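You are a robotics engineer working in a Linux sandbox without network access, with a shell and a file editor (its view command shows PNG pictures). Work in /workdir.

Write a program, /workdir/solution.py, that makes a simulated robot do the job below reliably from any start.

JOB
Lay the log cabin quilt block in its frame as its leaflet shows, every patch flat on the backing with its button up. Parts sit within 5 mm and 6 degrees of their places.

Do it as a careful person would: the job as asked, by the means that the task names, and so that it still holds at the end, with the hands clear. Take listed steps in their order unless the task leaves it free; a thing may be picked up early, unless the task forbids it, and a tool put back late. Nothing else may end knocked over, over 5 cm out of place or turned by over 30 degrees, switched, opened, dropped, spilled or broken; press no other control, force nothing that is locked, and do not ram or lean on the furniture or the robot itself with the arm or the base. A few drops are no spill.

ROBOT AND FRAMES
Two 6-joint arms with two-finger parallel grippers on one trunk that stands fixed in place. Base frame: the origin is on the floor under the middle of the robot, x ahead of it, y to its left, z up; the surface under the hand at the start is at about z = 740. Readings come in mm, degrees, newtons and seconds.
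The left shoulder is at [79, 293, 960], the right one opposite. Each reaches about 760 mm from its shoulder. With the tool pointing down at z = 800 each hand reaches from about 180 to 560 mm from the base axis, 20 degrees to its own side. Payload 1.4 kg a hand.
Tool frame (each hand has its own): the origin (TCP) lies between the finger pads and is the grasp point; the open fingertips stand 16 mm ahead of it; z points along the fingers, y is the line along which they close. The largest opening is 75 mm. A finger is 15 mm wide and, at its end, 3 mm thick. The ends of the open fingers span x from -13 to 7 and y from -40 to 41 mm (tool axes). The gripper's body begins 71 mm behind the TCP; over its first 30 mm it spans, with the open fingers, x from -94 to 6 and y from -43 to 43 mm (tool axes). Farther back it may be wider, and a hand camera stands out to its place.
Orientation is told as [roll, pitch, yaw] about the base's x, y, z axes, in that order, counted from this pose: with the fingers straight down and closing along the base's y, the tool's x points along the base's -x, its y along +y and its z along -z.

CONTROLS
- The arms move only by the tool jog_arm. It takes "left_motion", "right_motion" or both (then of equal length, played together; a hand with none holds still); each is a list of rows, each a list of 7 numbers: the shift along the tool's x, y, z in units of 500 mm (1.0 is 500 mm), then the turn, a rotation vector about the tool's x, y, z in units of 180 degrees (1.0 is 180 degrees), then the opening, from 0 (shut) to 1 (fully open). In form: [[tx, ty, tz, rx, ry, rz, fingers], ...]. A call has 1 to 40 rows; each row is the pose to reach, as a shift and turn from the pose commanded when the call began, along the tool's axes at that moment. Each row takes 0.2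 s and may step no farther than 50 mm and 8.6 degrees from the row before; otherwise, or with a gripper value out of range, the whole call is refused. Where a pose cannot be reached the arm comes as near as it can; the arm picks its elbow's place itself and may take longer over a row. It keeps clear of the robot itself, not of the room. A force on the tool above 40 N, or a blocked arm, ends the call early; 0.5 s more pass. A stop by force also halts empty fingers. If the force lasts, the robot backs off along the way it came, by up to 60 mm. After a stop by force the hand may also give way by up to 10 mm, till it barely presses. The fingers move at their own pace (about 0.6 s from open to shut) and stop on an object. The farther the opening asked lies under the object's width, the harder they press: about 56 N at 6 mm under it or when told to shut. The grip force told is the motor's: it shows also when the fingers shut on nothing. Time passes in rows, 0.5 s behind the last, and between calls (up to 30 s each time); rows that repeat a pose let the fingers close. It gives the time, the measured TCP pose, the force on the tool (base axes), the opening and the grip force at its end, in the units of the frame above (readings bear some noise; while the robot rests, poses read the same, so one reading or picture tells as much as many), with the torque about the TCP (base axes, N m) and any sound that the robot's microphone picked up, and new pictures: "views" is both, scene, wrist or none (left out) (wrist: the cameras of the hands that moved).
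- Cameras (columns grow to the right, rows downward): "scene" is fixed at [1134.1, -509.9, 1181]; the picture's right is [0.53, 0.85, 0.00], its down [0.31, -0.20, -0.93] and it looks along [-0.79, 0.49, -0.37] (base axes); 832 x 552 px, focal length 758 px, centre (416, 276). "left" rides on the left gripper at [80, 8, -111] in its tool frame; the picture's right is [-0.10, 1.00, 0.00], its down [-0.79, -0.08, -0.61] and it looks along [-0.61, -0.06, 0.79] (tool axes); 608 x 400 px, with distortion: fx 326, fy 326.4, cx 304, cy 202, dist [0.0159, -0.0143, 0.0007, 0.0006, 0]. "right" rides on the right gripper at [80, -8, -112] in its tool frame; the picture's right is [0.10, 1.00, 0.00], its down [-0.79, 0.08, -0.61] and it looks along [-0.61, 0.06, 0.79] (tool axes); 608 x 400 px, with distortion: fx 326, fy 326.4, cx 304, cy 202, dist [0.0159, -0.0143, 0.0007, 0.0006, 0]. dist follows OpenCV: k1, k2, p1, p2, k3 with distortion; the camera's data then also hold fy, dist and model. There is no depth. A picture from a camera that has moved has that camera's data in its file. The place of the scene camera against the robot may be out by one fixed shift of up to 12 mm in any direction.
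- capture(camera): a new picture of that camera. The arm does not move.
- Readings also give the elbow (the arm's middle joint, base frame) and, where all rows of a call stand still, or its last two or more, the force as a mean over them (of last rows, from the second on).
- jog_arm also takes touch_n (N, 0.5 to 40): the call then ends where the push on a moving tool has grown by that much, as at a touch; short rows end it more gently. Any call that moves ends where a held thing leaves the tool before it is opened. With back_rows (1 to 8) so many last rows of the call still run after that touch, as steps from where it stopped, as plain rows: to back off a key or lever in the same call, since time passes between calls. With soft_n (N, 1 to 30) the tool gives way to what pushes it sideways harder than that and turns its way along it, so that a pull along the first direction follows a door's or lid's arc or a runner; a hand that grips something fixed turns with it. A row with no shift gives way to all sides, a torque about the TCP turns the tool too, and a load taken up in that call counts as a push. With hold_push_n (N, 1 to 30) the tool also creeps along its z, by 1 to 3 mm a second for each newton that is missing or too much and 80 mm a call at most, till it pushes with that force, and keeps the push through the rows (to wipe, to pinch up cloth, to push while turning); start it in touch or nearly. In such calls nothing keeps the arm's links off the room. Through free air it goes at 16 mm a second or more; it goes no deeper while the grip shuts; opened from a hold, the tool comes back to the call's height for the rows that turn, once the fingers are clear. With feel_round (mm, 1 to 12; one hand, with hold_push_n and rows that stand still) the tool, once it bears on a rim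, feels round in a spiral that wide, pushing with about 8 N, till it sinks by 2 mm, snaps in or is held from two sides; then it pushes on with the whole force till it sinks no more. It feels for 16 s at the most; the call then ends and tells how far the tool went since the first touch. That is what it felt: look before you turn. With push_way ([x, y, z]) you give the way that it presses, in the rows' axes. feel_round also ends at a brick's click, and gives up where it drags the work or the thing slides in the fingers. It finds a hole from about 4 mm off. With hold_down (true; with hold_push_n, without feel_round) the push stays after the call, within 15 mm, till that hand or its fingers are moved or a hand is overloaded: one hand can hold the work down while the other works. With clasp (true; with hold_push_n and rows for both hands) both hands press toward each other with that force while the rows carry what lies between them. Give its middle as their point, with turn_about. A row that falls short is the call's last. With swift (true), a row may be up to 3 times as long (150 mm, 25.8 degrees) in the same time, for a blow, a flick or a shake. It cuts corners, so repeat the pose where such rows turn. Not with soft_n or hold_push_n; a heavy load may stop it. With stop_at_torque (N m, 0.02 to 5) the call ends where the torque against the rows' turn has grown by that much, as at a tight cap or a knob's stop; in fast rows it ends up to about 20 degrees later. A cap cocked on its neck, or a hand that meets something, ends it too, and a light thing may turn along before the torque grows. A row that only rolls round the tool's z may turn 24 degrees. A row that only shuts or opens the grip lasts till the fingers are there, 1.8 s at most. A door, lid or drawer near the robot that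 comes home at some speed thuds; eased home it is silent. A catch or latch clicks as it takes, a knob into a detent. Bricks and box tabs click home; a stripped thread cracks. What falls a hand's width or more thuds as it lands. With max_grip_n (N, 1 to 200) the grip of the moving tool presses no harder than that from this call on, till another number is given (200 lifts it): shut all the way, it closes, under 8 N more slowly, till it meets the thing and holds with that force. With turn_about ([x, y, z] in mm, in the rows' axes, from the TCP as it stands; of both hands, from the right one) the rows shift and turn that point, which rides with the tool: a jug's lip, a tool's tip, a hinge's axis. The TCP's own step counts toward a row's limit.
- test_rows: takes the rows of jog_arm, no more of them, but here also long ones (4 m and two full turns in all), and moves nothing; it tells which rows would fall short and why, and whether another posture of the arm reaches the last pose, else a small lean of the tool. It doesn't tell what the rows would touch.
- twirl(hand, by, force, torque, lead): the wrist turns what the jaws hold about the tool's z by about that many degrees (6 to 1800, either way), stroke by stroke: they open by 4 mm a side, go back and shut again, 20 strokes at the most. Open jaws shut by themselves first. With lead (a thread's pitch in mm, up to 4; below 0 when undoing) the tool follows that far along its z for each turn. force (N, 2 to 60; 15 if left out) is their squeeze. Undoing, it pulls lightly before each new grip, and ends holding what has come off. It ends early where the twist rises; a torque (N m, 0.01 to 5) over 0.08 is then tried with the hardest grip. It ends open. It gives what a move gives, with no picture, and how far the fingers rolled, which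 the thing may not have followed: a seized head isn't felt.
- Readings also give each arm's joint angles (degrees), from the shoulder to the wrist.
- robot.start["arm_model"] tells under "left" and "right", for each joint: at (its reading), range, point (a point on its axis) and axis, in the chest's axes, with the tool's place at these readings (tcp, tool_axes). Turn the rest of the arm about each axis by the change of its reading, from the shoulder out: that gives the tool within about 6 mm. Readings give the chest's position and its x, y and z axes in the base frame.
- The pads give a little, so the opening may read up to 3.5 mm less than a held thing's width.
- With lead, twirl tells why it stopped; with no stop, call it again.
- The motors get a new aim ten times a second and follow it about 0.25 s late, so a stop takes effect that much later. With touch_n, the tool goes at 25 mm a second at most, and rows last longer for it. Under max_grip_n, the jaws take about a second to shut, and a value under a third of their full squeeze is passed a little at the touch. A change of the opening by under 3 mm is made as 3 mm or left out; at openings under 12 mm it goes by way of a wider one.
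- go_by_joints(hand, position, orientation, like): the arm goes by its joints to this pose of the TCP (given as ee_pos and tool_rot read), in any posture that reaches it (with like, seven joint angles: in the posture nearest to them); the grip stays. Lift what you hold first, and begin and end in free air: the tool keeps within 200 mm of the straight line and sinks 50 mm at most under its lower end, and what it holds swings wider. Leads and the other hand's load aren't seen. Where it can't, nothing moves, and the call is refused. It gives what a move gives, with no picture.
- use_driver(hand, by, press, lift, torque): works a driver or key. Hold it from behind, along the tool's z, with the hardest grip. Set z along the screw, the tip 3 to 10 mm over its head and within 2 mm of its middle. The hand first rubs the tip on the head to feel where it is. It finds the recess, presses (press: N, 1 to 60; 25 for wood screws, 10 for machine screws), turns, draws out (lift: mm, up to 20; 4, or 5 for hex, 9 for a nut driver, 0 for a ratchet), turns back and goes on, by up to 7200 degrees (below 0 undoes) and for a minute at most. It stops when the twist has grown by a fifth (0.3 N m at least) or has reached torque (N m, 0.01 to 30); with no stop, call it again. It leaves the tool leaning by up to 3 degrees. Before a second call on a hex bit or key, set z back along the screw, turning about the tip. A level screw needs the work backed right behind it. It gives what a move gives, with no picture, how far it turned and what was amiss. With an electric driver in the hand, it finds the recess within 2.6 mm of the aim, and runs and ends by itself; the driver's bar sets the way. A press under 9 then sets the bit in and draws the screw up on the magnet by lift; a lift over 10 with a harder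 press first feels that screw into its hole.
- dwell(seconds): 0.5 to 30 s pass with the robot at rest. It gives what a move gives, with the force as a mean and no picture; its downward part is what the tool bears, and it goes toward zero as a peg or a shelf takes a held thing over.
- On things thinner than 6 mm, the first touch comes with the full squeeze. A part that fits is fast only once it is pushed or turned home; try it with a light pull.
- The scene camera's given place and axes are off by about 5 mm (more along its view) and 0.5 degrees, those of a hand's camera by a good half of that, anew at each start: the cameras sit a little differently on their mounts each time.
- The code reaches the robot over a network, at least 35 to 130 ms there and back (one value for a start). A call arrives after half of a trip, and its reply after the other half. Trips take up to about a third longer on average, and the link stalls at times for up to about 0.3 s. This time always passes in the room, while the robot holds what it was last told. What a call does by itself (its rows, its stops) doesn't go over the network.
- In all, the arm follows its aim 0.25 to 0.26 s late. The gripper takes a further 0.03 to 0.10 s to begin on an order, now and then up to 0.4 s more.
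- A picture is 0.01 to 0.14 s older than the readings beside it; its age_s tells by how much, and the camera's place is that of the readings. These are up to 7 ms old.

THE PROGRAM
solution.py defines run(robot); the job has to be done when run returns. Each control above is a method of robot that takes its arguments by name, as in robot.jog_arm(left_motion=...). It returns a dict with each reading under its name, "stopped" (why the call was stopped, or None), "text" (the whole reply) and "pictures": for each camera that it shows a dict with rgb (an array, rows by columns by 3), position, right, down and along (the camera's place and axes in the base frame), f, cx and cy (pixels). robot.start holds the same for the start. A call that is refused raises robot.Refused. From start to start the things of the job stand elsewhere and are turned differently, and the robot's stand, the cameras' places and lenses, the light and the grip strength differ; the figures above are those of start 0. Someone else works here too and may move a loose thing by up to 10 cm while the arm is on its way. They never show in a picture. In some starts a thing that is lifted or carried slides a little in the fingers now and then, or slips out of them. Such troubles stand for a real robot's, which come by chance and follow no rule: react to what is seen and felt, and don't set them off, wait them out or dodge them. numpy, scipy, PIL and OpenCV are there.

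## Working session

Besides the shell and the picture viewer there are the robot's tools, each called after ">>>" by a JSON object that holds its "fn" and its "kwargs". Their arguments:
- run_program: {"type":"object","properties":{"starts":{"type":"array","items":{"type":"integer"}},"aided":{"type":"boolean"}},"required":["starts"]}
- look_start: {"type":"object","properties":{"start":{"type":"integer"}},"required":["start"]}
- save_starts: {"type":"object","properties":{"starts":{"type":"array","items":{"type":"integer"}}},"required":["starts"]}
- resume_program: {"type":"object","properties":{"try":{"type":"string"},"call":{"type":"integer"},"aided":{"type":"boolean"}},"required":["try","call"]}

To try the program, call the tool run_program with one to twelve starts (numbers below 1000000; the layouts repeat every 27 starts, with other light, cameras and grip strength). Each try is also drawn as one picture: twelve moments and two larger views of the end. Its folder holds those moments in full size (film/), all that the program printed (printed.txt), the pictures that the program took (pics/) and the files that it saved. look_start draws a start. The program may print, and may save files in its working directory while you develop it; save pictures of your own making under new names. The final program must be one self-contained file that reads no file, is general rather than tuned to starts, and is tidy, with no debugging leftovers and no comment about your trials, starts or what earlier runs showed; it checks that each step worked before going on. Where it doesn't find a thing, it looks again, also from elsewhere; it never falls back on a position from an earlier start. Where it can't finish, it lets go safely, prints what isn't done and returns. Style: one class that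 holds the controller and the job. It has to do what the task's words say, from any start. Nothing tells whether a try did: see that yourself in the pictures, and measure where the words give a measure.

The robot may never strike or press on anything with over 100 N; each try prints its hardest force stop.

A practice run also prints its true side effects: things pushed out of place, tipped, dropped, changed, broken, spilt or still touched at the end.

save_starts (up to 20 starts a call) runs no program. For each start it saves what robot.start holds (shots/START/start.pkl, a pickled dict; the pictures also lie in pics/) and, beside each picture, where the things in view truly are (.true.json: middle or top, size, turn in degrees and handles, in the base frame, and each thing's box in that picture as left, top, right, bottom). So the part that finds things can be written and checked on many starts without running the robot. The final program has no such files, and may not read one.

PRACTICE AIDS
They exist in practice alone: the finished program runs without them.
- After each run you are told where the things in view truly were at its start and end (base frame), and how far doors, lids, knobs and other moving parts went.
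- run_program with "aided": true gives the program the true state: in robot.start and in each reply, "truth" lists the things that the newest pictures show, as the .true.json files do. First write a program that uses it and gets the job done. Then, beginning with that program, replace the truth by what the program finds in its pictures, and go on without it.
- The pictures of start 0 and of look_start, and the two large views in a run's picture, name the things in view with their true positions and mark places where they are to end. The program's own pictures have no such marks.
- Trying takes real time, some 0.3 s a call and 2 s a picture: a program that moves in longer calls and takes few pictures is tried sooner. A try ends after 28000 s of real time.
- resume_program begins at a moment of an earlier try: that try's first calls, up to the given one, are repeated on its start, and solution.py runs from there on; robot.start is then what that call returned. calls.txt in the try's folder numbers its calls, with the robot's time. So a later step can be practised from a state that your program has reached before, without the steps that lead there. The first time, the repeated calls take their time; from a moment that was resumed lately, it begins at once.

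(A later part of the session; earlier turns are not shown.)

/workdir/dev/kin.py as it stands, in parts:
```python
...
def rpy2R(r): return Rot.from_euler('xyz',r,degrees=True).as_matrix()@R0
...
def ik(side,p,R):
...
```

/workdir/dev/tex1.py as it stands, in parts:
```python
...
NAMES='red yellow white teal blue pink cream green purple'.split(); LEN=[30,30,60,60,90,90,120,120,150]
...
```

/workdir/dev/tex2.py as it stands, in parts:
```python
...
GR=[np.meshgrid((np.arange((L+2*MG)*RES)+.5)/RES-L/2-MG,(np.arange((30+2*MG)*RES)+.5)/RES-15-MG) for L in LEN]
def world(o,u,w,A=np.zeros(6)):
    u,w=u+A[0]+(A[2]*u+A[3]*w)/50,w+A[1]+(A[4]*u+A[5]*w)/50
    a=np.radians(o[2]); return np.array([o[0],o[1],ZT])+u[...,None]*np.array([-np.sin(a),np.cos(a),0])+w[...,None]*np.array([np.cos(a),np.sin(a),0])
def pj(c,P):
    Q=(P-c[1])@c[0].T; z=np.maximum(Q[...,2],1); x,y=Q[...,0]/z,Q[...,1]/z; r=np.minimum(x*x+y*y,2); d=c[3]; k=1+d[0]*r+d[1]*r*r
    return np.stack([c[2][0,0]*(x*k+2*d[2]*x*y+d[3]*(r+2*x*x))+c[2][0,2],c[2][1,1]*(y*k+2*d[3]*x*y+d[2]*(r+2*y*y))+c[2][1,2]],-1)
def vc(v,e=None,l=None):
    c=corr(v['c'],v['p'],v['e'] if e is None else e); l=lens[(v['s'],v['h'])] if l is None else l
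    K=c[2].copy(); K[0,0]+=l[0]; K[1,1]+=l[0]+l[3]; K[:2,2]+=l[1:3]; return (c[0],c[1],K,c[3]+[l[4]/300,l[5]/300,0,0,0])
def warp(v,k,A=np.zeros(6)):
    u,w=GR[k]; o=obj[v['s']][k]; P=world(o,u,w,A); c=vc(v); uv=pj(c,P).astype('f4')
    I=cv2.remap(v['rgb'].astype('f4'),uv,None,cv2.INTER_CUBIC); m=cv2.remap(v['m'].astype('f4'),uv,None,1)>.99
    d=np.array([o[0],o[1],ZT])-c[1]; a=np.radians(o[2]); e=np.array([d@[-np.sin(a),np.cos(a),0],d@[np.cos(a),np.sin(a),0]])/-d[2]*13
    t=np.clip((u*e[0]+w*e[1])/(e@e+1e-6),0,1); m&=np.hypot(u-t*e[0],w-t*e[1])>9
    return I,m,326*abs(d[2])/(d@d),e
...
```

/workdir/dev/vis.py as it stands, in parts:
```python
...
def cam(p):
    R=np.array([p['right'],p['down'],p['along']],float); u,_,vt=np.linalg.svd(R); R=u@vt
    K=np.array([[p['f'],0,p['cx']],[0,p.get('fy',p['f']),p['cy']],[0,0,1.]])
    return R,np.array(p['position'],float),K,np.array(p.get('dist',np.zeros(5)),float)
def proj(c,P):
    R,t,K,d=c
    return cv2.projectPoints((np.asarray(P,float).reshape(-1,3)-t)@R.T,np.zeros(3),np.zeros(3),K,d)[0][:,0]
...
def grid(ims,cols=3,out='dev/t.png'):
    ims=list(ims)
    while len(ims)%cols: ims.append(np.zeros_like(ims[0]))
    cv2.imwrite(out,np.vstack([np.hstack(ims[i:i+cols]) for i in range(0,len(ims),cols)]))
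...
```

View /workdir/dev/t.png

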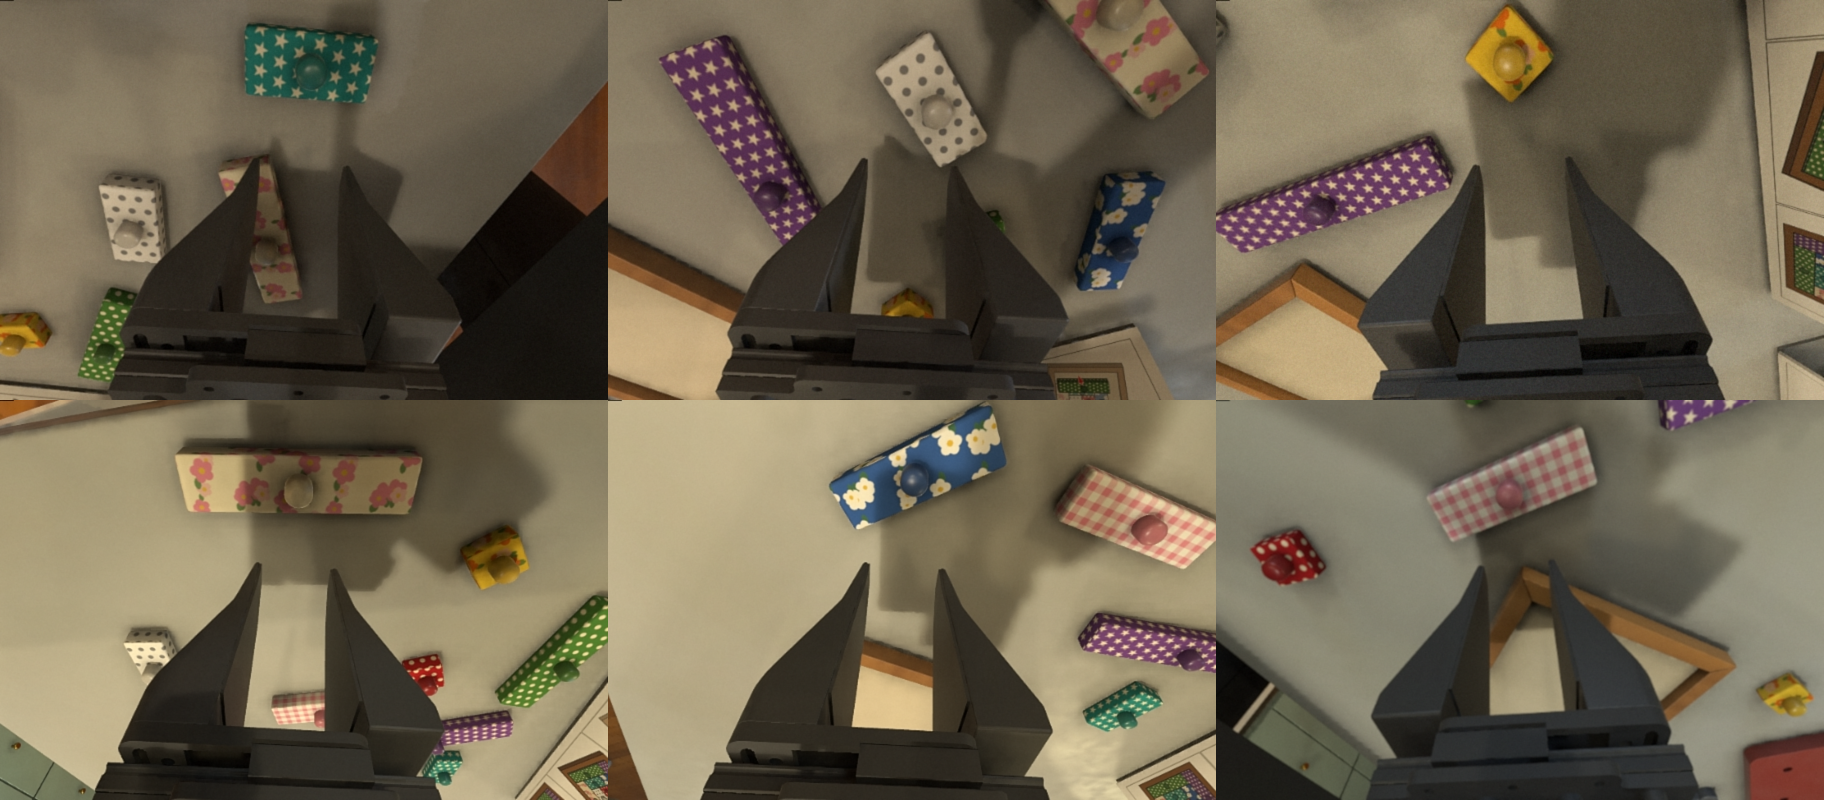

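```bash
cd /workdir; cat > dev/lag.py <<'E'
import sys; sys.path.insert(0,'dev')
from vis import *
from kin import *
np.set_printoptions(precision=2,suppress=True,linewidth=200)
for run in (6,7):
    L=pickle.load(open(f'runs/00{run}_start0/log.pkl','rb')); last={}
    for tag,cm,r in L[1:46]:
        if cm is None or len(cm)!=3: continue
        h,p,R=cm; sd=1 if h=='left' else -1
        qc=ik(sd,p,R)[1]; qm=ik(sd,np.array(r[h+'_ee_pos']),rpy2R(r[h+'_tool_rot']))[1]
        if h in last: print(tag[:8].ljust(8),h[0],np.round(p).astype(int),'dq',np.round(qm-last[h],1),'lag',qc-qm, np.round(np.array(r[h+'_ee_pos'])-p,1))
        last[h]=qm
    print()
print(r['text'][:1500])
E
python dev/lag.py | cut -c1-150
```

```text
s2       r [450 -50 900] dq [  1.2  26.6 -36.8   5.8  -0.2  -7.7] lag [  0.1    9.63 -17.99  12.96   0.07  -0.89] [6.7 3.9 0.9]
s3       r [560  20 900] dq [ 0.1  4.3 -8.2 -0.3 -0.1 -1.2] lag [  0.06   6.6   -9.8  -12.98   1.19  -4.38] [-83.7 -54.   -1.4]
p1       r [ 405 -160  860] dq [-10.5 -29.   60.2 -18.7  -0.3  -1.5] lag [ 0.05  0.53  0.9  -5.23  0.46  0.35] [-14.2  -7.8  10.9]
p2       r [ 405 -160  820] dq [-0.1  2.   5.1 -7.9 -0.  -0. ] lag [ 0.19  1.74  0.11 -4.86  0.47  0.39] [-13.4  -8.5  15.1]
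p3       r [ 405 -160  800] dq [ 0.   2.   1.6 -3.3  0.   0. ] lag [ 0.16  1.7   0.09 -5.09  0.46  0.36] [-14.   -8.5  15. ]
ax0      r [ 406 -160  800] dq [-0.1  0.1 -0.  -0.2 -0.  -0.1] lag [ 0.19  1.81 -0.22 -4.8   0.47  0.39] [-14.3  -8.8  14.5]
ax0      r [ 407 -160  800] dq [ 0. -0. -0.  0.  0.  0.] lag [ 0.14  2.01 -0.54 -4.67  0.47  0.34] [-15.3  -8.8  14.6]
ax0      r [ 408 -160  800] dq [-0.   0.3 -0.1  0.1  0.  -0. ] lag [ 0.09  1.91 -0.74 -4.58  0.47  0.29] [-16.4  -8.9  13.4]
ax0      r [ 409 -160  800] dq [-0.1  0.  -0.1 -0.  -0.  -0.1] lag [ 0.11  2.08 -0.95 -4.43  0.47  0.31] [-16.6  -9.1  13.6]
ax0      r [ 410 -160  800] dq [-0.1  0.4 -0.4  0.  -0.  -0.1] lag [ 0.11  1.82 -0.84 -4.28  0.48  0.32] [-16.   -8.9  12.3]
ax0      r [ 411 -160  800] dq [ 0.  0. -0.  0.  0.  0.] lag [ 0.04  2.   -1.14 -4.16  0.48  0.24] [-17.   -8.7  12.4]
ax0      r [ 410 -160  800] dq [0. 0. 0. 0. 0. 0.] lag [ 0.09  1.82 -0.81 -4.31  0.48  0.29] [-16.   -8.7  12.4]
ax0      r [ 409 -160  800] dq [ 0.  -0.1  0.1 -0.1  0.   0. ] lag [ 0.11  1.72 -0.58 -4.34  0.47  0.31] [-15.   -8.5  12.5]
ax0      r [ 408 -160  800] dq [-0.   0.   0.4 -0.1 -0.  -0. ] lag [ 0.21  1.49 -0.65 -4.34  0.47  0.41] [-15.7  -9.5  10.9]
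ax0      r [ 407 -160  800] dq [ 0.  -0.1  0.3 -0.3  0.   0. ] lag [ 0.22  1.37 -0.64 -4.23  0.47  0.42] [-15.5  -9.5  10.1]
ax0      r [ 406 -160  800] dq [ 0.1 -0.1  0.3  0.1  0.   0.1] lag [ 0.2   1.24 -0.57 -4.48  0.47  0.4 ] [-16.4  -9.7   9.8]
ax0      r [ 405 -160  800] dq [ 0.   0.   0.2 -0.2  0.   0. ] lag [ 0.25  1.02 -0.49 -4.44  0.46  0.45] [-16.2 -10.    8.7]
ax0      r [ 404 -160  800] dq [ 0.1 -0.2  0.3 -0.1 -0.  -0. ] lag [ 0.2   1.08 -0.46 -4.53  0.46  0.5 ] [-16.3  -9.8   9.2]
ax0      r [ 403 -160  800] dq [ 0.  -0.3  0.5 -0.2  0.   0. ] lag [ 0.21  1.21 -0.64 -4.48  0.46  0.51] [-16.8 -10.1   9.4]
ax0      r [ 405 -160  800] dq [ 0.   0.  -0.1  0.   0.   0. ] lag [ 0.11  1.53 -1.21 -4.23  0.46  0.41] [-18.6 -10.    9.4]
ax0      r [ 407 -160  800] dq [-0.1  0.  -0.7  0.1 -0.   0. ] lag [ 0.1   1.88 -1.15 -4.03  0.47  0.3 ] [-16.7  -9.1  11.4]
ax0      r [ 405 -160  800] dq [ 0.  -0.   0.2 -0.1 -0.  -0.1] lag [ 0.17  1.54 -0.66 -4.19  0.47  0.47] [-15.1  -9.1  11. ]
ax1      r [ 405 -159  800] dq [-0.  -0.   0.1 -0.   0.  -0. ] lag [ 0.3   1.66 -0.93 -4.13  0.47  0.6 ] [-15.8 -10.4  10.8]
ax1      r [ 405 -158  800] dq [ 0.2 -0.  -0.1  0.1  0.   0.2] lag [ 0.27  1.74 -0.99 -4.16  0.46  0.57] [-16.1 -10.3  11.2]
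ax1      r [ 405 -157  800] dq [ 0.1 -0.  -0.1 -0.   0.   0.1] lag [ 0.28  1.83 -1.04 -4.1   0.46  0.58] [-15.9 -10.3  11.5]
ax1      r [ 405 -156  800] dq [ 0.1  0.1 -0.2 -0.   0.   0.1] lag [ 0.26  1.79 -0.99 -4.    0.45  0.56] [-15.4 -10.   11.3]
ax1      r [ 405 -155  800] dq [ 0.1  0.  -0.1  0.   0.   0.1] lag [ 0.3   1.85 -1.07 -3.98  0.44  0.61] [-15.5 -10.4  11.4]
ax1      r [ 405 -154  800] dq [-0. -0.  0. -0. -0. -0.] lag [ 0.44  1.93 -1.22 -3.92  0.44  0.74] [-15.5 -11.5  11.4]
ax1      r [ 405 -155  800] dq [-0.   0.  -0.1  0.  -0.  -0. ] lag [ 0.36  1.83 -1.01 -4.02  0.45  0.66] [-15.2 -10.7  11.5]
ax1      r [ 405 -156  800] dq [-0.1 -0.1  0.1 -0.   0.   0. ] lag [ 0.3   1.82 -0.96 -4.06  0.45  0.51] [-15.3 -10.2  11.6]
ax1      r [ 405 -157  800] dq [-0. -0. -0.  0. -0. -0.] lag [ 0.21  1.75 -0.82 -4.14  0.45  0.41] [-15.2  -9.4  11.7]
ax1      r [ 405 -158  800] dq [-0.1  0.  -0.   0.  -0.  -0. ] lag [ 0.19  1.63 -0.64 -4.2   0.45  0.3 ] [-14.8  -9.   11.6]
ax1      r [ 405 -159  800] dq [-0.   0.   0.1 -0.  -0.  -0. ] lag [ 0.11  1.56 -0.63 -4.23  0.45  0.21] [-15.3  -8.5  11.2]
ax1      r [ 405 -160  800] dq [-0.1  0.   0.2  0.  -0.  -0.2] lag [ 0.07  1.47 -0.67 -4.31  0.46  0.27] [-16.1  -8.6  10.7]
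ax1      r [ 405 -161  800] dq [-0.2  0.1  0.1 -0.1 -0.  -0.1] lag [ 0.18  1.32 -0.66 -4.27  0.46  0.28] [-16.   -9.3   9.8]
ax1      r [ 405 -162  800] dq [ 0.  -0.1  0.   0.1  0.   0. ] lag [ 0.02  1.35 -0.57 -4.38  0.46  0.12] [-16.3  -8.2  10.3]
ax1      r [ 405 -160  800] dq [ 0.1 -0.   0.1 -0.1  0.   0. ] lag [ 0.13  1.53 -0.94 -4.2   0.46  0.33] [-16.9  -9.4  10.1]
ax1      r [ 405 -158  800] dq [ 0.2  0.  -0.   0.   0.   0.1] lag [ 0.22  1.67 -1.2  -4.08  0.46  0.52] [-17.3 -10.4  10.1]
ax1      r [ 405 -160  800] dq [-0.1  0.1  0.  -0.1 -0.  -0. ] lag [ 0.1   1.46 -0.95 -4.12  0.46  0.31] [-16.9  -9.2   9.6]
ax2      r [ 405 -160  801] dq [-0.1  0.  -0.1  0.1  0.   0. ] lag [ 0.18  1.34 -0.97 -4.08  0.46  0.28] [-17.   -9.7   8.8]
ax2      r [ 405 -160  802] dq [ 0.  -0.  -0.1  0.2  0.   0. ] lag [ 0.16  1.27 -0.95 -4.13  0.45  0.26] [-17.3  -9.7   8.5]
ax2      r [ 405 -160  803] dq [ 0.  -0.1  0.1  0.1  0.   0. ] lag [ 0.16  1.29 -1.14 -4.06  0.45  0.26] [-18.1 -10.    8. ]
ax2      r [ 405 -160  804] dq [ 0.  -0.1 -0.1  0.1 -0.  -0.1] lag [ 0.16  1.29 -1.1  -3.99  0.46  0.36] [-17.6  -9.9   8. ]
ax2      r [ 405 -160  805] dq [0. 0. 0. 0. 0. 0.] lag [ 0.16  1.18 -1.18 -3.81  0.46  0.36] [-17.6  -9.9   7. ]

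s2       r [560 -50 820] dq [ -1.2  26.5 -27.6 -16.8  -0.8  -1.7] lag [-0.33  0.1  -0.08 -0.11 -0.02 -0.5 ] [-2.2  3.   0.2]
s3       r [606 -32 795] dq [ -0.4  14.5 -21.3   6.5   0.   -0.4] lag [-0.44  0.13 -0.46  0.51  0.27 -0.57] [-1.9  3.9 -0.5]
touch    r [606 -32 750] dq [-0.1  0.3 -0.2  0.   0.1 -0.1] lag [-0.31  4.46  1.35 -5.73  0.18 -0.48] [-1.2  2.9 42.8]
still    r [605 -29 793] dq [-0.   0.   0.1  0.   0.   0. ] lag [ 0.   -0.05 -0.14 -0.01 -0.02 -0.01] [-0.8 -0.4 -1.4]
up       r [604 -30 795] dq [-0.  -0.1  0.2  0.3 -0.1  0. ] lag [ 0.01 -0.22 -0.43  0.34  0.07 -0.01] [-1.2 -1.  -4.2]
close    r [604 -30 795] dq [-0.   0.  -0.5  0.3  0.1 -0.4] lag [ 0.03 -0.24  0.05 -0.01 -0.04  0.41] [-0.2 -0.7 -2.2]
drag     r [ 604 -140  795] dq [-11.5 -10.2  19.5  -9.2   7.1  -9. ] lag [ 0.2  -0.02 -0.06 -0.14 -0.15  0.49] [-0.3 -2.1 -0.8]
drag     r [ 534 -250  795] dq [ -9.6 -16.5  30.  -13.6  -4.1   5.5] lag [ 0.39 -0.4   1.43 -1.42 -0.71  0.78] [ 3.1 -1.5  1.6]
open     r [ 534 -250  795] dq [ 0.1 -0.1  0.1 -0.1 -0.4  0. ] lag [ 0.27 -0.35  1.3  -1.35 -0.3   0.76] [ 2.7 -1.7  1.5]
up       r [ 534 -250  855] dq [ 0.2 -7.1 -3.9 10.9 -0.1  0.1] lag [ 0.12 -0.71  0.92 -0.61 -0.21  0.65] [ 1.9 -0.7 -1.5]
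p1       r [ 405 -160  860] dq [ 15.2   7.2 -19.7  50.1   0.3  -0.2] lag [ 0.66  0.41  0.36 -0.67  0.3   0.86] [ 2.  -5.5  4.3]
p1       r [ 405 -160  800] dq [  0.2   4.9   5.7 -11.1  -0.1   0.1] lag [ 0.43  0.69  0.6  -0.7   0.4   0.73] [ 4.2 -3.2  6.7]
touch    r [ 405 -160  755] dq [ 0.1  1.8  0.6 -1.8  0.   0.1] lag [ 0.32  4.19  2.3  -6.49  0.4   0.62] [ 2.7 -2.9 37.6]
up       r [ 408 -163  797] dq [-0.1 -0.1 -0.1  0.5  0.   0. ] lag [ 0.09 -0.31 -0.17  0.18 -0.   -0.01] [-0.9 -1.  -2.6]
close    r [ 408 -163  797] dq [-0.1 -0.  -0.   0.   0.2 -0.1] lag [ 0.19 -0.3  -0.14  0.14 -0.2   0.09] [-0.8 -1.1 -2.4]
up       r [ 408 -163  837] dq [ 0.  -4.  -3.2  7.2  0.   0. ] lag [ 0.17 -0.08 -0.41  0.19 -0.2   0.07] [-1.4 -1.2 -2. ]
turn     r [ 408 -163  837] dq [  6.4  -6.8  10.9  -4.3   0.2 -71.7] lag [ 0.07  0.07 -0.34  0.18 -0.03 -0.63] [-1.4 -1.  -0.9]
down     r [ 408 -163  793] dq [-0.2  0.1 -0.1  0.2  0.3 -0.3] lag [ 0.32  4.73  3.34 -8.38 -0.32 -0.28] [-1.5 -2.  42.7]
open     r [ 406 -165  835] dq [ 0.  -0.   0.  -0.3  0.1 -0.3] lag [-0.02  0.04 -0.03  0.33 -0.1   0.28] [1.2 1.  0. ]
up       r [ 408 -163  873] dq [ 0.1 -2.6 -4.8  7.8 -0.1  0.1] lag [ 0.04  0.07 -0.32  0.25  0.    0.34] [-0.2 -0.5 -0.9]

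clock: 34.5
left_ee_pos: [355.3, 171.7, 958.9]
left_tool_rot: [-0.3, -0.1, 0.0]
left_wrist_force: [-0.3, 0.1, 0.1]
left_moment: [0.02, 0.01, 0.04]
left_opening: 74.9
left_grip_force: 0.0
left_joint angles: [20.6, 19.9, 0.0, 86.0, 73.9, 89.7, 20.6]
left_elbow: [162.9, 260.9, 1208.0]
right_ee_pos: [407.5, -163.4, 871.7]
right_tool_rot: [0.4, -0.2, 99.7]
right_wrist_force: [-3.5, -1.3, -1.1]
right_moment: [0.03, -0.09, -0.04]
right_opening: 26.1
right_grip_force: 0.0
right_joint angles: [27.7, 28.7, 0.0, 93.4, 58.2, 89.6, -72.0]
right_elbow: [190.2, -232.0, 1190.9]
right joints allow a turn about the tool's z of: [200.0, -40.0]
chest position: [-0.2, -0.0, 959.9]
chest axes: [[1.0, 0.0, 0.0], [0.0, 1.0, 0.0], [0.0, 0.0, 1.0]]
```

View /workdir/runs/008_start0/film.png

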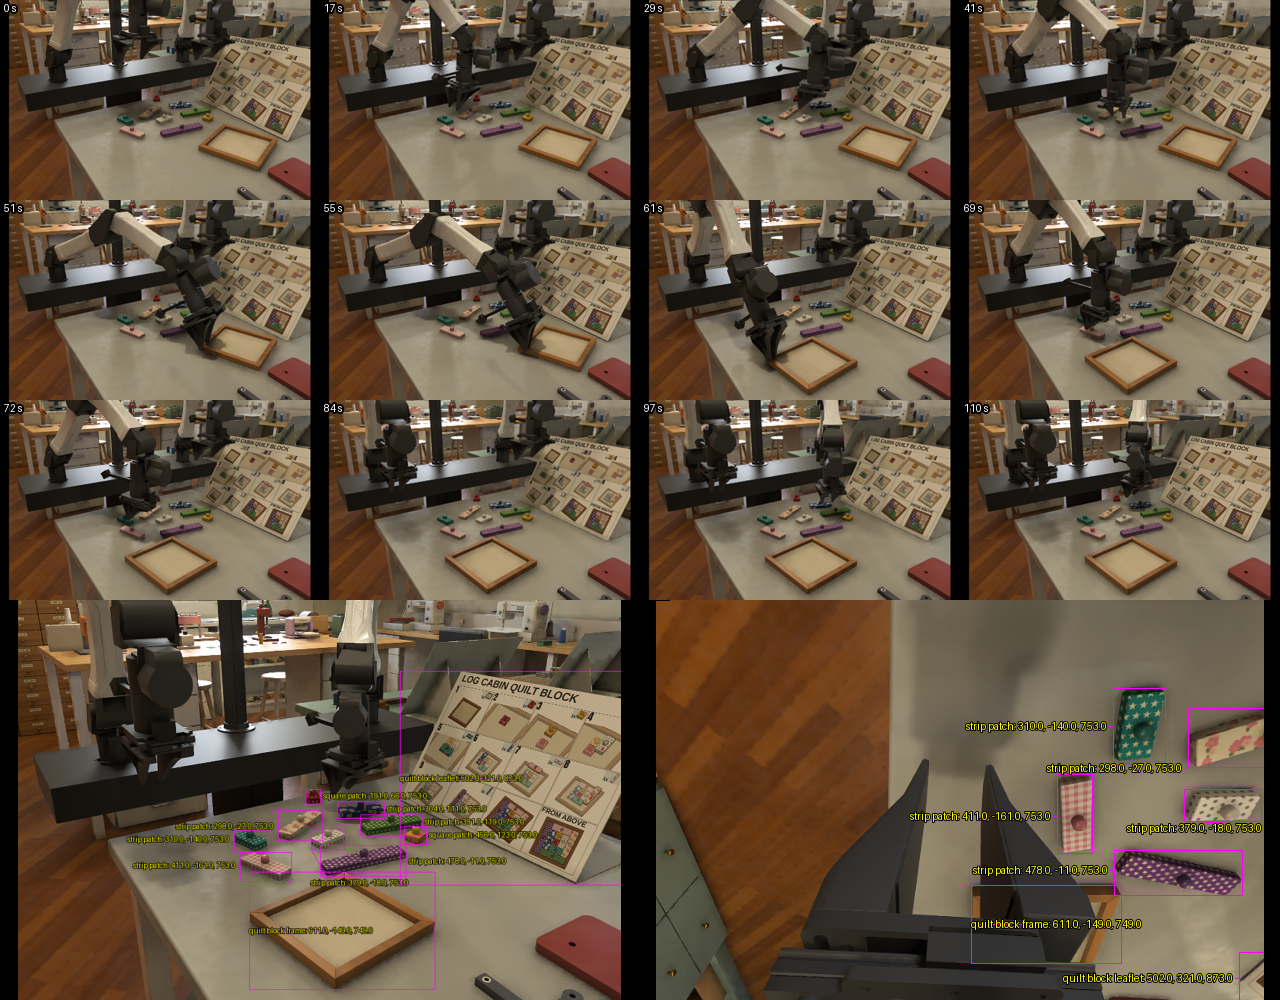

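```bash
cd /workdir
python - <<'E'
import sys; sys.path.insert(0,'dev')
import tex2
from tex2 import *
T,TM,views,obj,lens=pickle.load(open('dev/tex2.pkl','rb'))
tex2.obj.update(obj); tex2.lens.update(lens)
for s in (0,1,2,3,14,23,31):
    d=pickle.load(open(f'shots/{s}/start.pkl','rb')); p=d['pictures']['left']; q=d['pictures']['right']
    print(s,d['chest position'],d['left_ee_pos'],d['right_ee_pos'],[p[k] for k in('f','fy','cx','cy','dist')],[q[k] for k in('f','cx','cy')])
print(d['arm_model']['left'])
# colour of print / wall / button relative to nearby table
for k in range(9):
    A=[];B=[];W=[]
    for v in views:
        if v['ncc'][k]<.8: continue
        I,m,res,e=warp(v,k); u,w=GR[k]; ins=(np.abs(u)<LEN[k]/2-1)&(np.abs(w)<14)
        mm=cv2.remap(v['m'],pj(vc(v),world(obj[v['s']][k],u,w)).astype('f4'),None,0)>0
        if (m&ins).sum()<.5*ins.sum(): continue
        out=((np.abs(u)>LEN[k]/2+3)&(u*e[0]>0))|((np.abs(w)>18)&(w*e[1]>0))
        if (out&mm).sum()<50: continue
        tab=np.median(I[out&mm],0); A.append(I[m&ins&TM[k]].mean(0)/tab/T[k][m&ins&TM[k]].mean(0))
        b=np.hypot(u-.4*e[0],w-.4*e[1])<6
        if mm[b].all(): B.append(I[b].mean(0)/tab)
    mean=T[k][ins&TM[k]].mean(0); print(NAMES[k],len(A),np.median(A,0)*mean,np.std(A,0)*mean,'button',np.median(B,0),np.median(A,0)*215)
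for s in (0,17,20,23):
  for h in ('left','right'):
    c=np.array([np.median(v['rgb'][v['m']>0],0) for v in views if v['s']==s and v['h']==h])
    if len(c): print(s,h,c.mean(0),c[:,1].std(),np.log(c/c[:,1:2]).std(0))
ims=[]
for k in range(9):
    im=np.zeros((160,640,3),np.uint8); t=cv2.resize(np.uint8(np.clip(T[k][...,::-1],0,255)),None,fx=2,fy=2,interpolation=2); im[:,:t.shape[1]]=t; ims.append(im)
grid(ims,2)
E
```

```text
0 [-0.2, -0.0, 959.9] [355.3, 171.7, 958.9] [317.3, -105.3, 981.8] [326.0, 326.4, 304.0, 202.0, array([ 0.02, -0.01,  0.  ,  0.  ,  0.  ])] [326.0, 304.0, 202.0]
1 [0.0, -0.0, 960.1] [322.4, 85.8, 962.4] [397.9, -301.6, 960.1] [326.0, 326.4, 304.0, 202.0, array([ 0.02, -0.01,  0.  ,  0.  ,  0.  ])] [326.0, 304.0, 202.0]
2 [-0.0, 0.0, 960.2] [305.8, 130.4, 958.7] [351.0, -179.3, 957.1] [326.0, 326.4, 304.0, 202.0, array([ 0.02, -0.01,  0.  ,  0.  ,  0.  ])] [326.0, 304.0, 202.0]
3 [-0.1, -0.2, 960.0] [322.5, 90.2, 959.0] [398.3, -302.7, 882.1] [326.0, 326.4, 304.0, 202.0, array([ 0.02, -0.01,  0.  ,  0.  ,  0.  ])] [326.0, 304.0, 202.0]
14 [-0.0, 0.1, 959.9] [299.7, 397.1, 957.3] [319.1, -232.8, 994.4] [326.0, 326.4, 304.0, 202.0, array([ 0.02, -0.01,  0.  ,  0.  ,  0.  ])] [326.0, 304.0, 202.0]
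23 [-0.1, -0.1, 959.9] [265.1, 463.5, 987.1] [354.3, -172.7, 957.4] [326.0, 326.4, 304.0, 202.0, array([ 0.02, -0.01,  0.  ,  0.  ,  0.  ])] [326.0, 304.0, 202.0]
31 [-0.0, 0.1, 960.1] [340.4, 204.3, 958.8] [306.1, -134.3, 958.3] [326.0, 326.4, 304.0, 202.0, array([ 0.02, -0.01,  0.  ,  0.  ,  0.  ])] [326.0, 304.0, 202.0]
{'at': [16.51, 14.07, 0.0, 93.46, 71.91, 90.22, 16.64], 'range': [[-148.0, 173.0], [-88.0, 118.0], [0.0, 0.0], [2.0, 175.0], [-88.0, 88.0], [2.0, 178.0], [-118.0, 118.0]], 'point': [[60.0, 300.0, -40.9], [79.2, 294.3, 0.0], [79.2, 294.3, 0.0], [140.7, 276.1, 256.1], [382.0, 204.5, 239.5], [420.6, 193.1, 165.9], [383.1, 204.4, 130.2]], 'axis': [[0.0, 0.0, -1.0], [0.2842, 0.9588, 0.0], [0.0, 0.0, 0.0], [0.2842, 0.9588, 0.0], [0.2842, 0.9588, 0.0], [0.9587, -0.2842, 0.0098], [-0.0104, -0.0008, 0.9999]], 'slides': [False, False, False, False, False, False, False], 'tcp': [340.5, 204.4, -1.2], 'tool_axes': [[-0.9999, -0.0022, -0.0104], [-0.0022, 1.0, 0.0008], [0.0104, 0.0008, -0.9999]]}
red 10 [1.09 0.43 0.42] [0.15 0.06 0.07] button [0.94 0.37 0.37] [1.53 1.59 1.63]
yellow 7 [1.32 1.07 0.33] [0.33 0.27 0.09] button [1.24 1.02 0.41] [1.54 1.54 1.68]
white 29 [1.32 1.31 1.35] [0.21 0.22 0.24] button [1.03 1.   0.99] [1.56 1.54 1.58]
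teal 13 [0.55 0.99 0.97] [0.08 0.16 0.18] button [0.39 0.7  0.68] [1.62 1.55 1.55]
blue 21 [0.71 0.85 1.11] [0.13 0.15 0.2 ] button [0.39 0.51 0.77] [1.64 1.62 1.63]
pink 20 [1.44 1.23 1.31] [0.23 0.19 0.21] button [1.08 0.69 0.8 ] [1.6  1.58 1.58]
cream 12 [1.43 1.24 1.14] [0.17 0.16 0.17] button [1.09 1.02 0.92] [1.62 1.59 1.6 ]
green 22 [0.71 0.98 0.57] [0.09 0.12 0.07] button [0.49 0.68 0.43] [1.63 1.61 1.67]
purple 22 [0.89 0.66 0.98] [0.12 0.09 0.15] button [0.57 0.42 0.68] [1.6  1.55 1.53]
0 left [120.44 109.33  89.44] 12.292725943057183 [0.03 0.   0.02]
0 right [118.53 103.93  83.87] 9.86891866191811 [0.03 0.   0.02]
17 right [170.79 154.89 120.37] 17.389938823905304 [0.02 0.   0.01]
20 left [141.44 122.89  95.11] 19.496121804915425 [0.07 0.   0.03]
20 right [154.73 143.53 116.4 ] 17.312294924577607 [0.02 0.   0.02]
23 left [125.44 120.67 103.61] 7.965202096899013 [0.02 0.   0.01]
23 right [142.78 131.   108.67] 8.055363982396381 [0.03 0.   0.02]
```

View /workdir/dev/t.png

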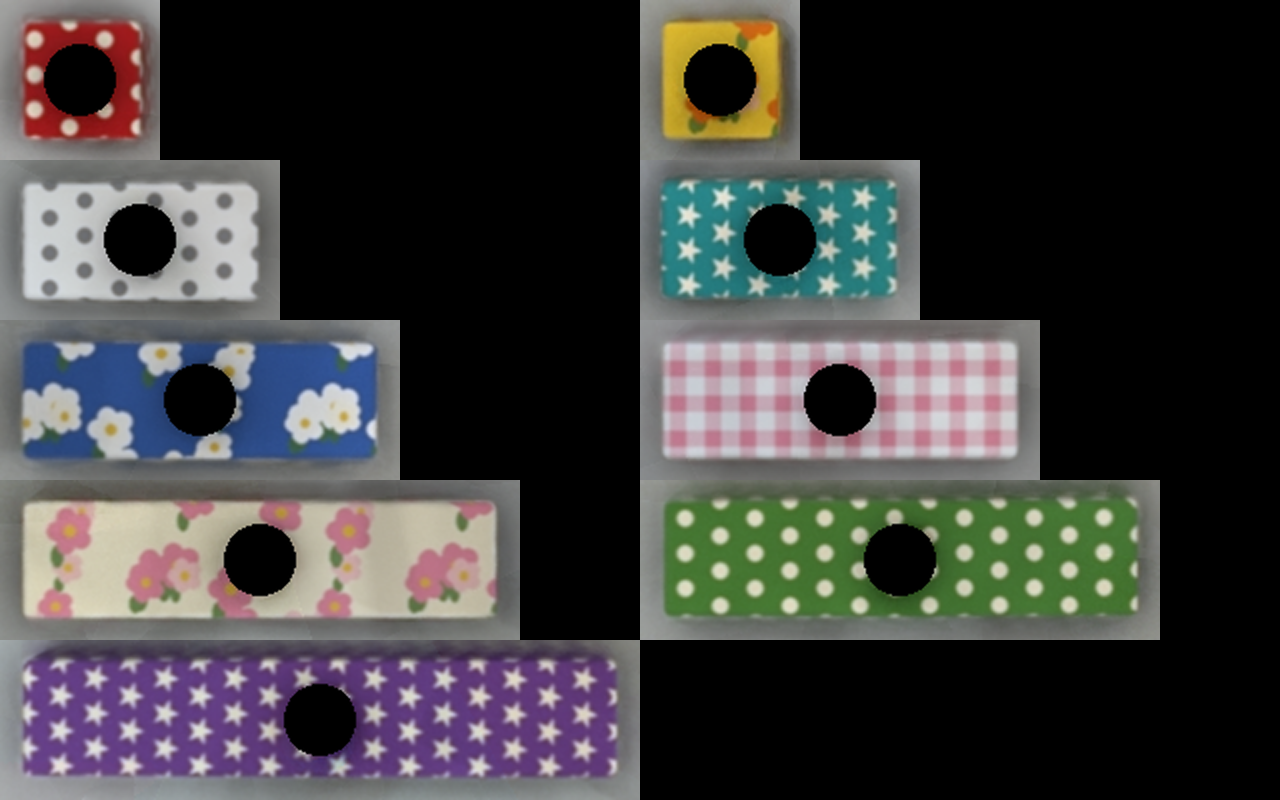

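```bash
cd /workdir; cat > dev/atlas.py <<'E'
import sys; sys.path.insert(0,'dev')
from vis import *
LEN=[30,30,60,60,90,90,120,120,150]
T,TM,*_=pickle.load(open('dev/tex2.pkl','rb'))
BUT=np.array([[.94,.37,.37],[1.24,1.02,.41],[1.03,1,1],[.39,.7,.68],[.39,.51,.77],[1.08,.69,.8],[1.09,1.02,.92],[.49,.68,.43],[.57,.42,.68]])*136
out=[]
for k,L in enumerate(LEN):
    t=T[k].copy(); m=TM[k].copy()
    if k==6:
        bg=(np.abs(np.log(t[...,0]+1)-np.log(t[...,1]+1))<.09)&(t[...,2]>.75*t[...,1])&(t[...,1]>120)&m; bg[:14]=0; bg[-14:]=0; bg[:,:14]=0; bg[:,-14:]=0
        w=cv2.GaussianBlur(np.float32(bg),(0,0),2,sigmaY=20); g=cv2.GaussianBlur(t[...,1]*bg,(0,0),2,sigmaY=20)/(w+1e-6)
        t=t*np.clip(205/np.maximum(g,1),.85,1.25)[...,None]
    t[~m]=BUT[k]
    out.append(cv2.resize(t[10:-10,10:-10][::-1],(L,30),interpolation=cv2.INTER_AREA))
A=np.uint8(np.clip(np.hstack(out),0,255))
ok,b=cv2.imencode('.jpg',A[...,::-1],[cv2.IMWRITE_JPEG_QUALITY,72,cv2.IMWRITE_JPEG_OPTIMIZE,1,cv2.IMWRITE_JPEG_SAMPLING_FACTOR,cv2.IMWRITE_JPEG_SAMPLING_FACTOR_444]); open('dev/prints.jpg','wb').write(b); print(len(b))
ims=[]
for s in range(40):
    L=[x for x in json.load(open(f'shots/{s}/pics/000_scene.true.json'))['things'] if 'leaflet' in x['name']]
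    d=pickle.load(open(f'shots/{s}/start.pkl','rb'))['pictures']['scene']
    if not L or s%27==3: continue
    L=L[0]; a=np.radians(L['yaw']); ex=np.array([np.cos(a),np.sin(a),0]); ey=np.array([-np.sin(a),np.cos(a),0])
    o=np.array(L['centre'])-96.5*ey; o[2]=740; up=np.array([0,0,.866])+ey*.5
    u,v=np.meshgrid(np.arange(-239,240,2),np.arange(-31,336,2)); uv=proj(cam(d),o+u[...,None]*ex+v[...,None]*up).reshape(*u.shape,2).astype('f4')
    im=cv2.remap(d['rgb'].astype('f4'),uv,None,1); m=cv2.remap(np.ones(d['rgb'].shape[:2],'f4'),uv,None,1)>.99
    im/=np.percentile(im[20:-20,20:-20][m[20:-20,20:-20]],75,axis=0); ims.append((im,m))
def med(ims): return np.nanmedian([np.where(m[...,None],i,np.nan) for i,m in ims],0).astype('f4')
for it in range(3):
    M=np.nan_to_num(med(ims),nan=1); new=[]
    for im,m in ims:
        r=cv2.matchTemplate(im.mean(2),M.mean(2)[30:-40,30:-60],cv2.TM_CCOEFF_NORMED)[20:41,20:41]; y,x=np.unravel_index(r.argmax(),r.shape)
        new.append((np.roll(im,(10-y,10-x),(0,1)),np.roll(m,(10-y,10-x),(0,1))))
    ims=new
M=np.nan_to_num(med(ims),nan=1)
F=np.uint8(np.clip(cv2.resize(M[16:168,16:224],(52,38),interpolation=cv2.INTER_AREA)*200,0,255))
ok,b=cv2.imencode('.jpg',F[...,::-1],[cv2.IMWRITE_JPEG_QUALITY,75,cv2.IMWRITE_JPEG_OPTIMIZE,1]); open('dev/leaflet.jpg','wb').write(b); print(len(b))
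im=np.zeros((460,1500,3),np.uint8); im[:60]=cv2.resize(cv2.imread('dev/prints.jpg'),None,fx=2,fy=2); im[70:438,:480]=cv2.resize(np.uint8(np.clip(M[::-1,:,::-1]*200,0,255)),None,fx=2,fy=2); im[102:406,520:936]=cv2.resize(cv2.imread('dev/leaflet.jpg')[::-1],None,fx=8,fy=8,interpolation=0)
cv2.imwrite('dev/t.png',im)
E
python dev/atlas.py 2>&1 | tail -3
```

```text
8345
1018
```

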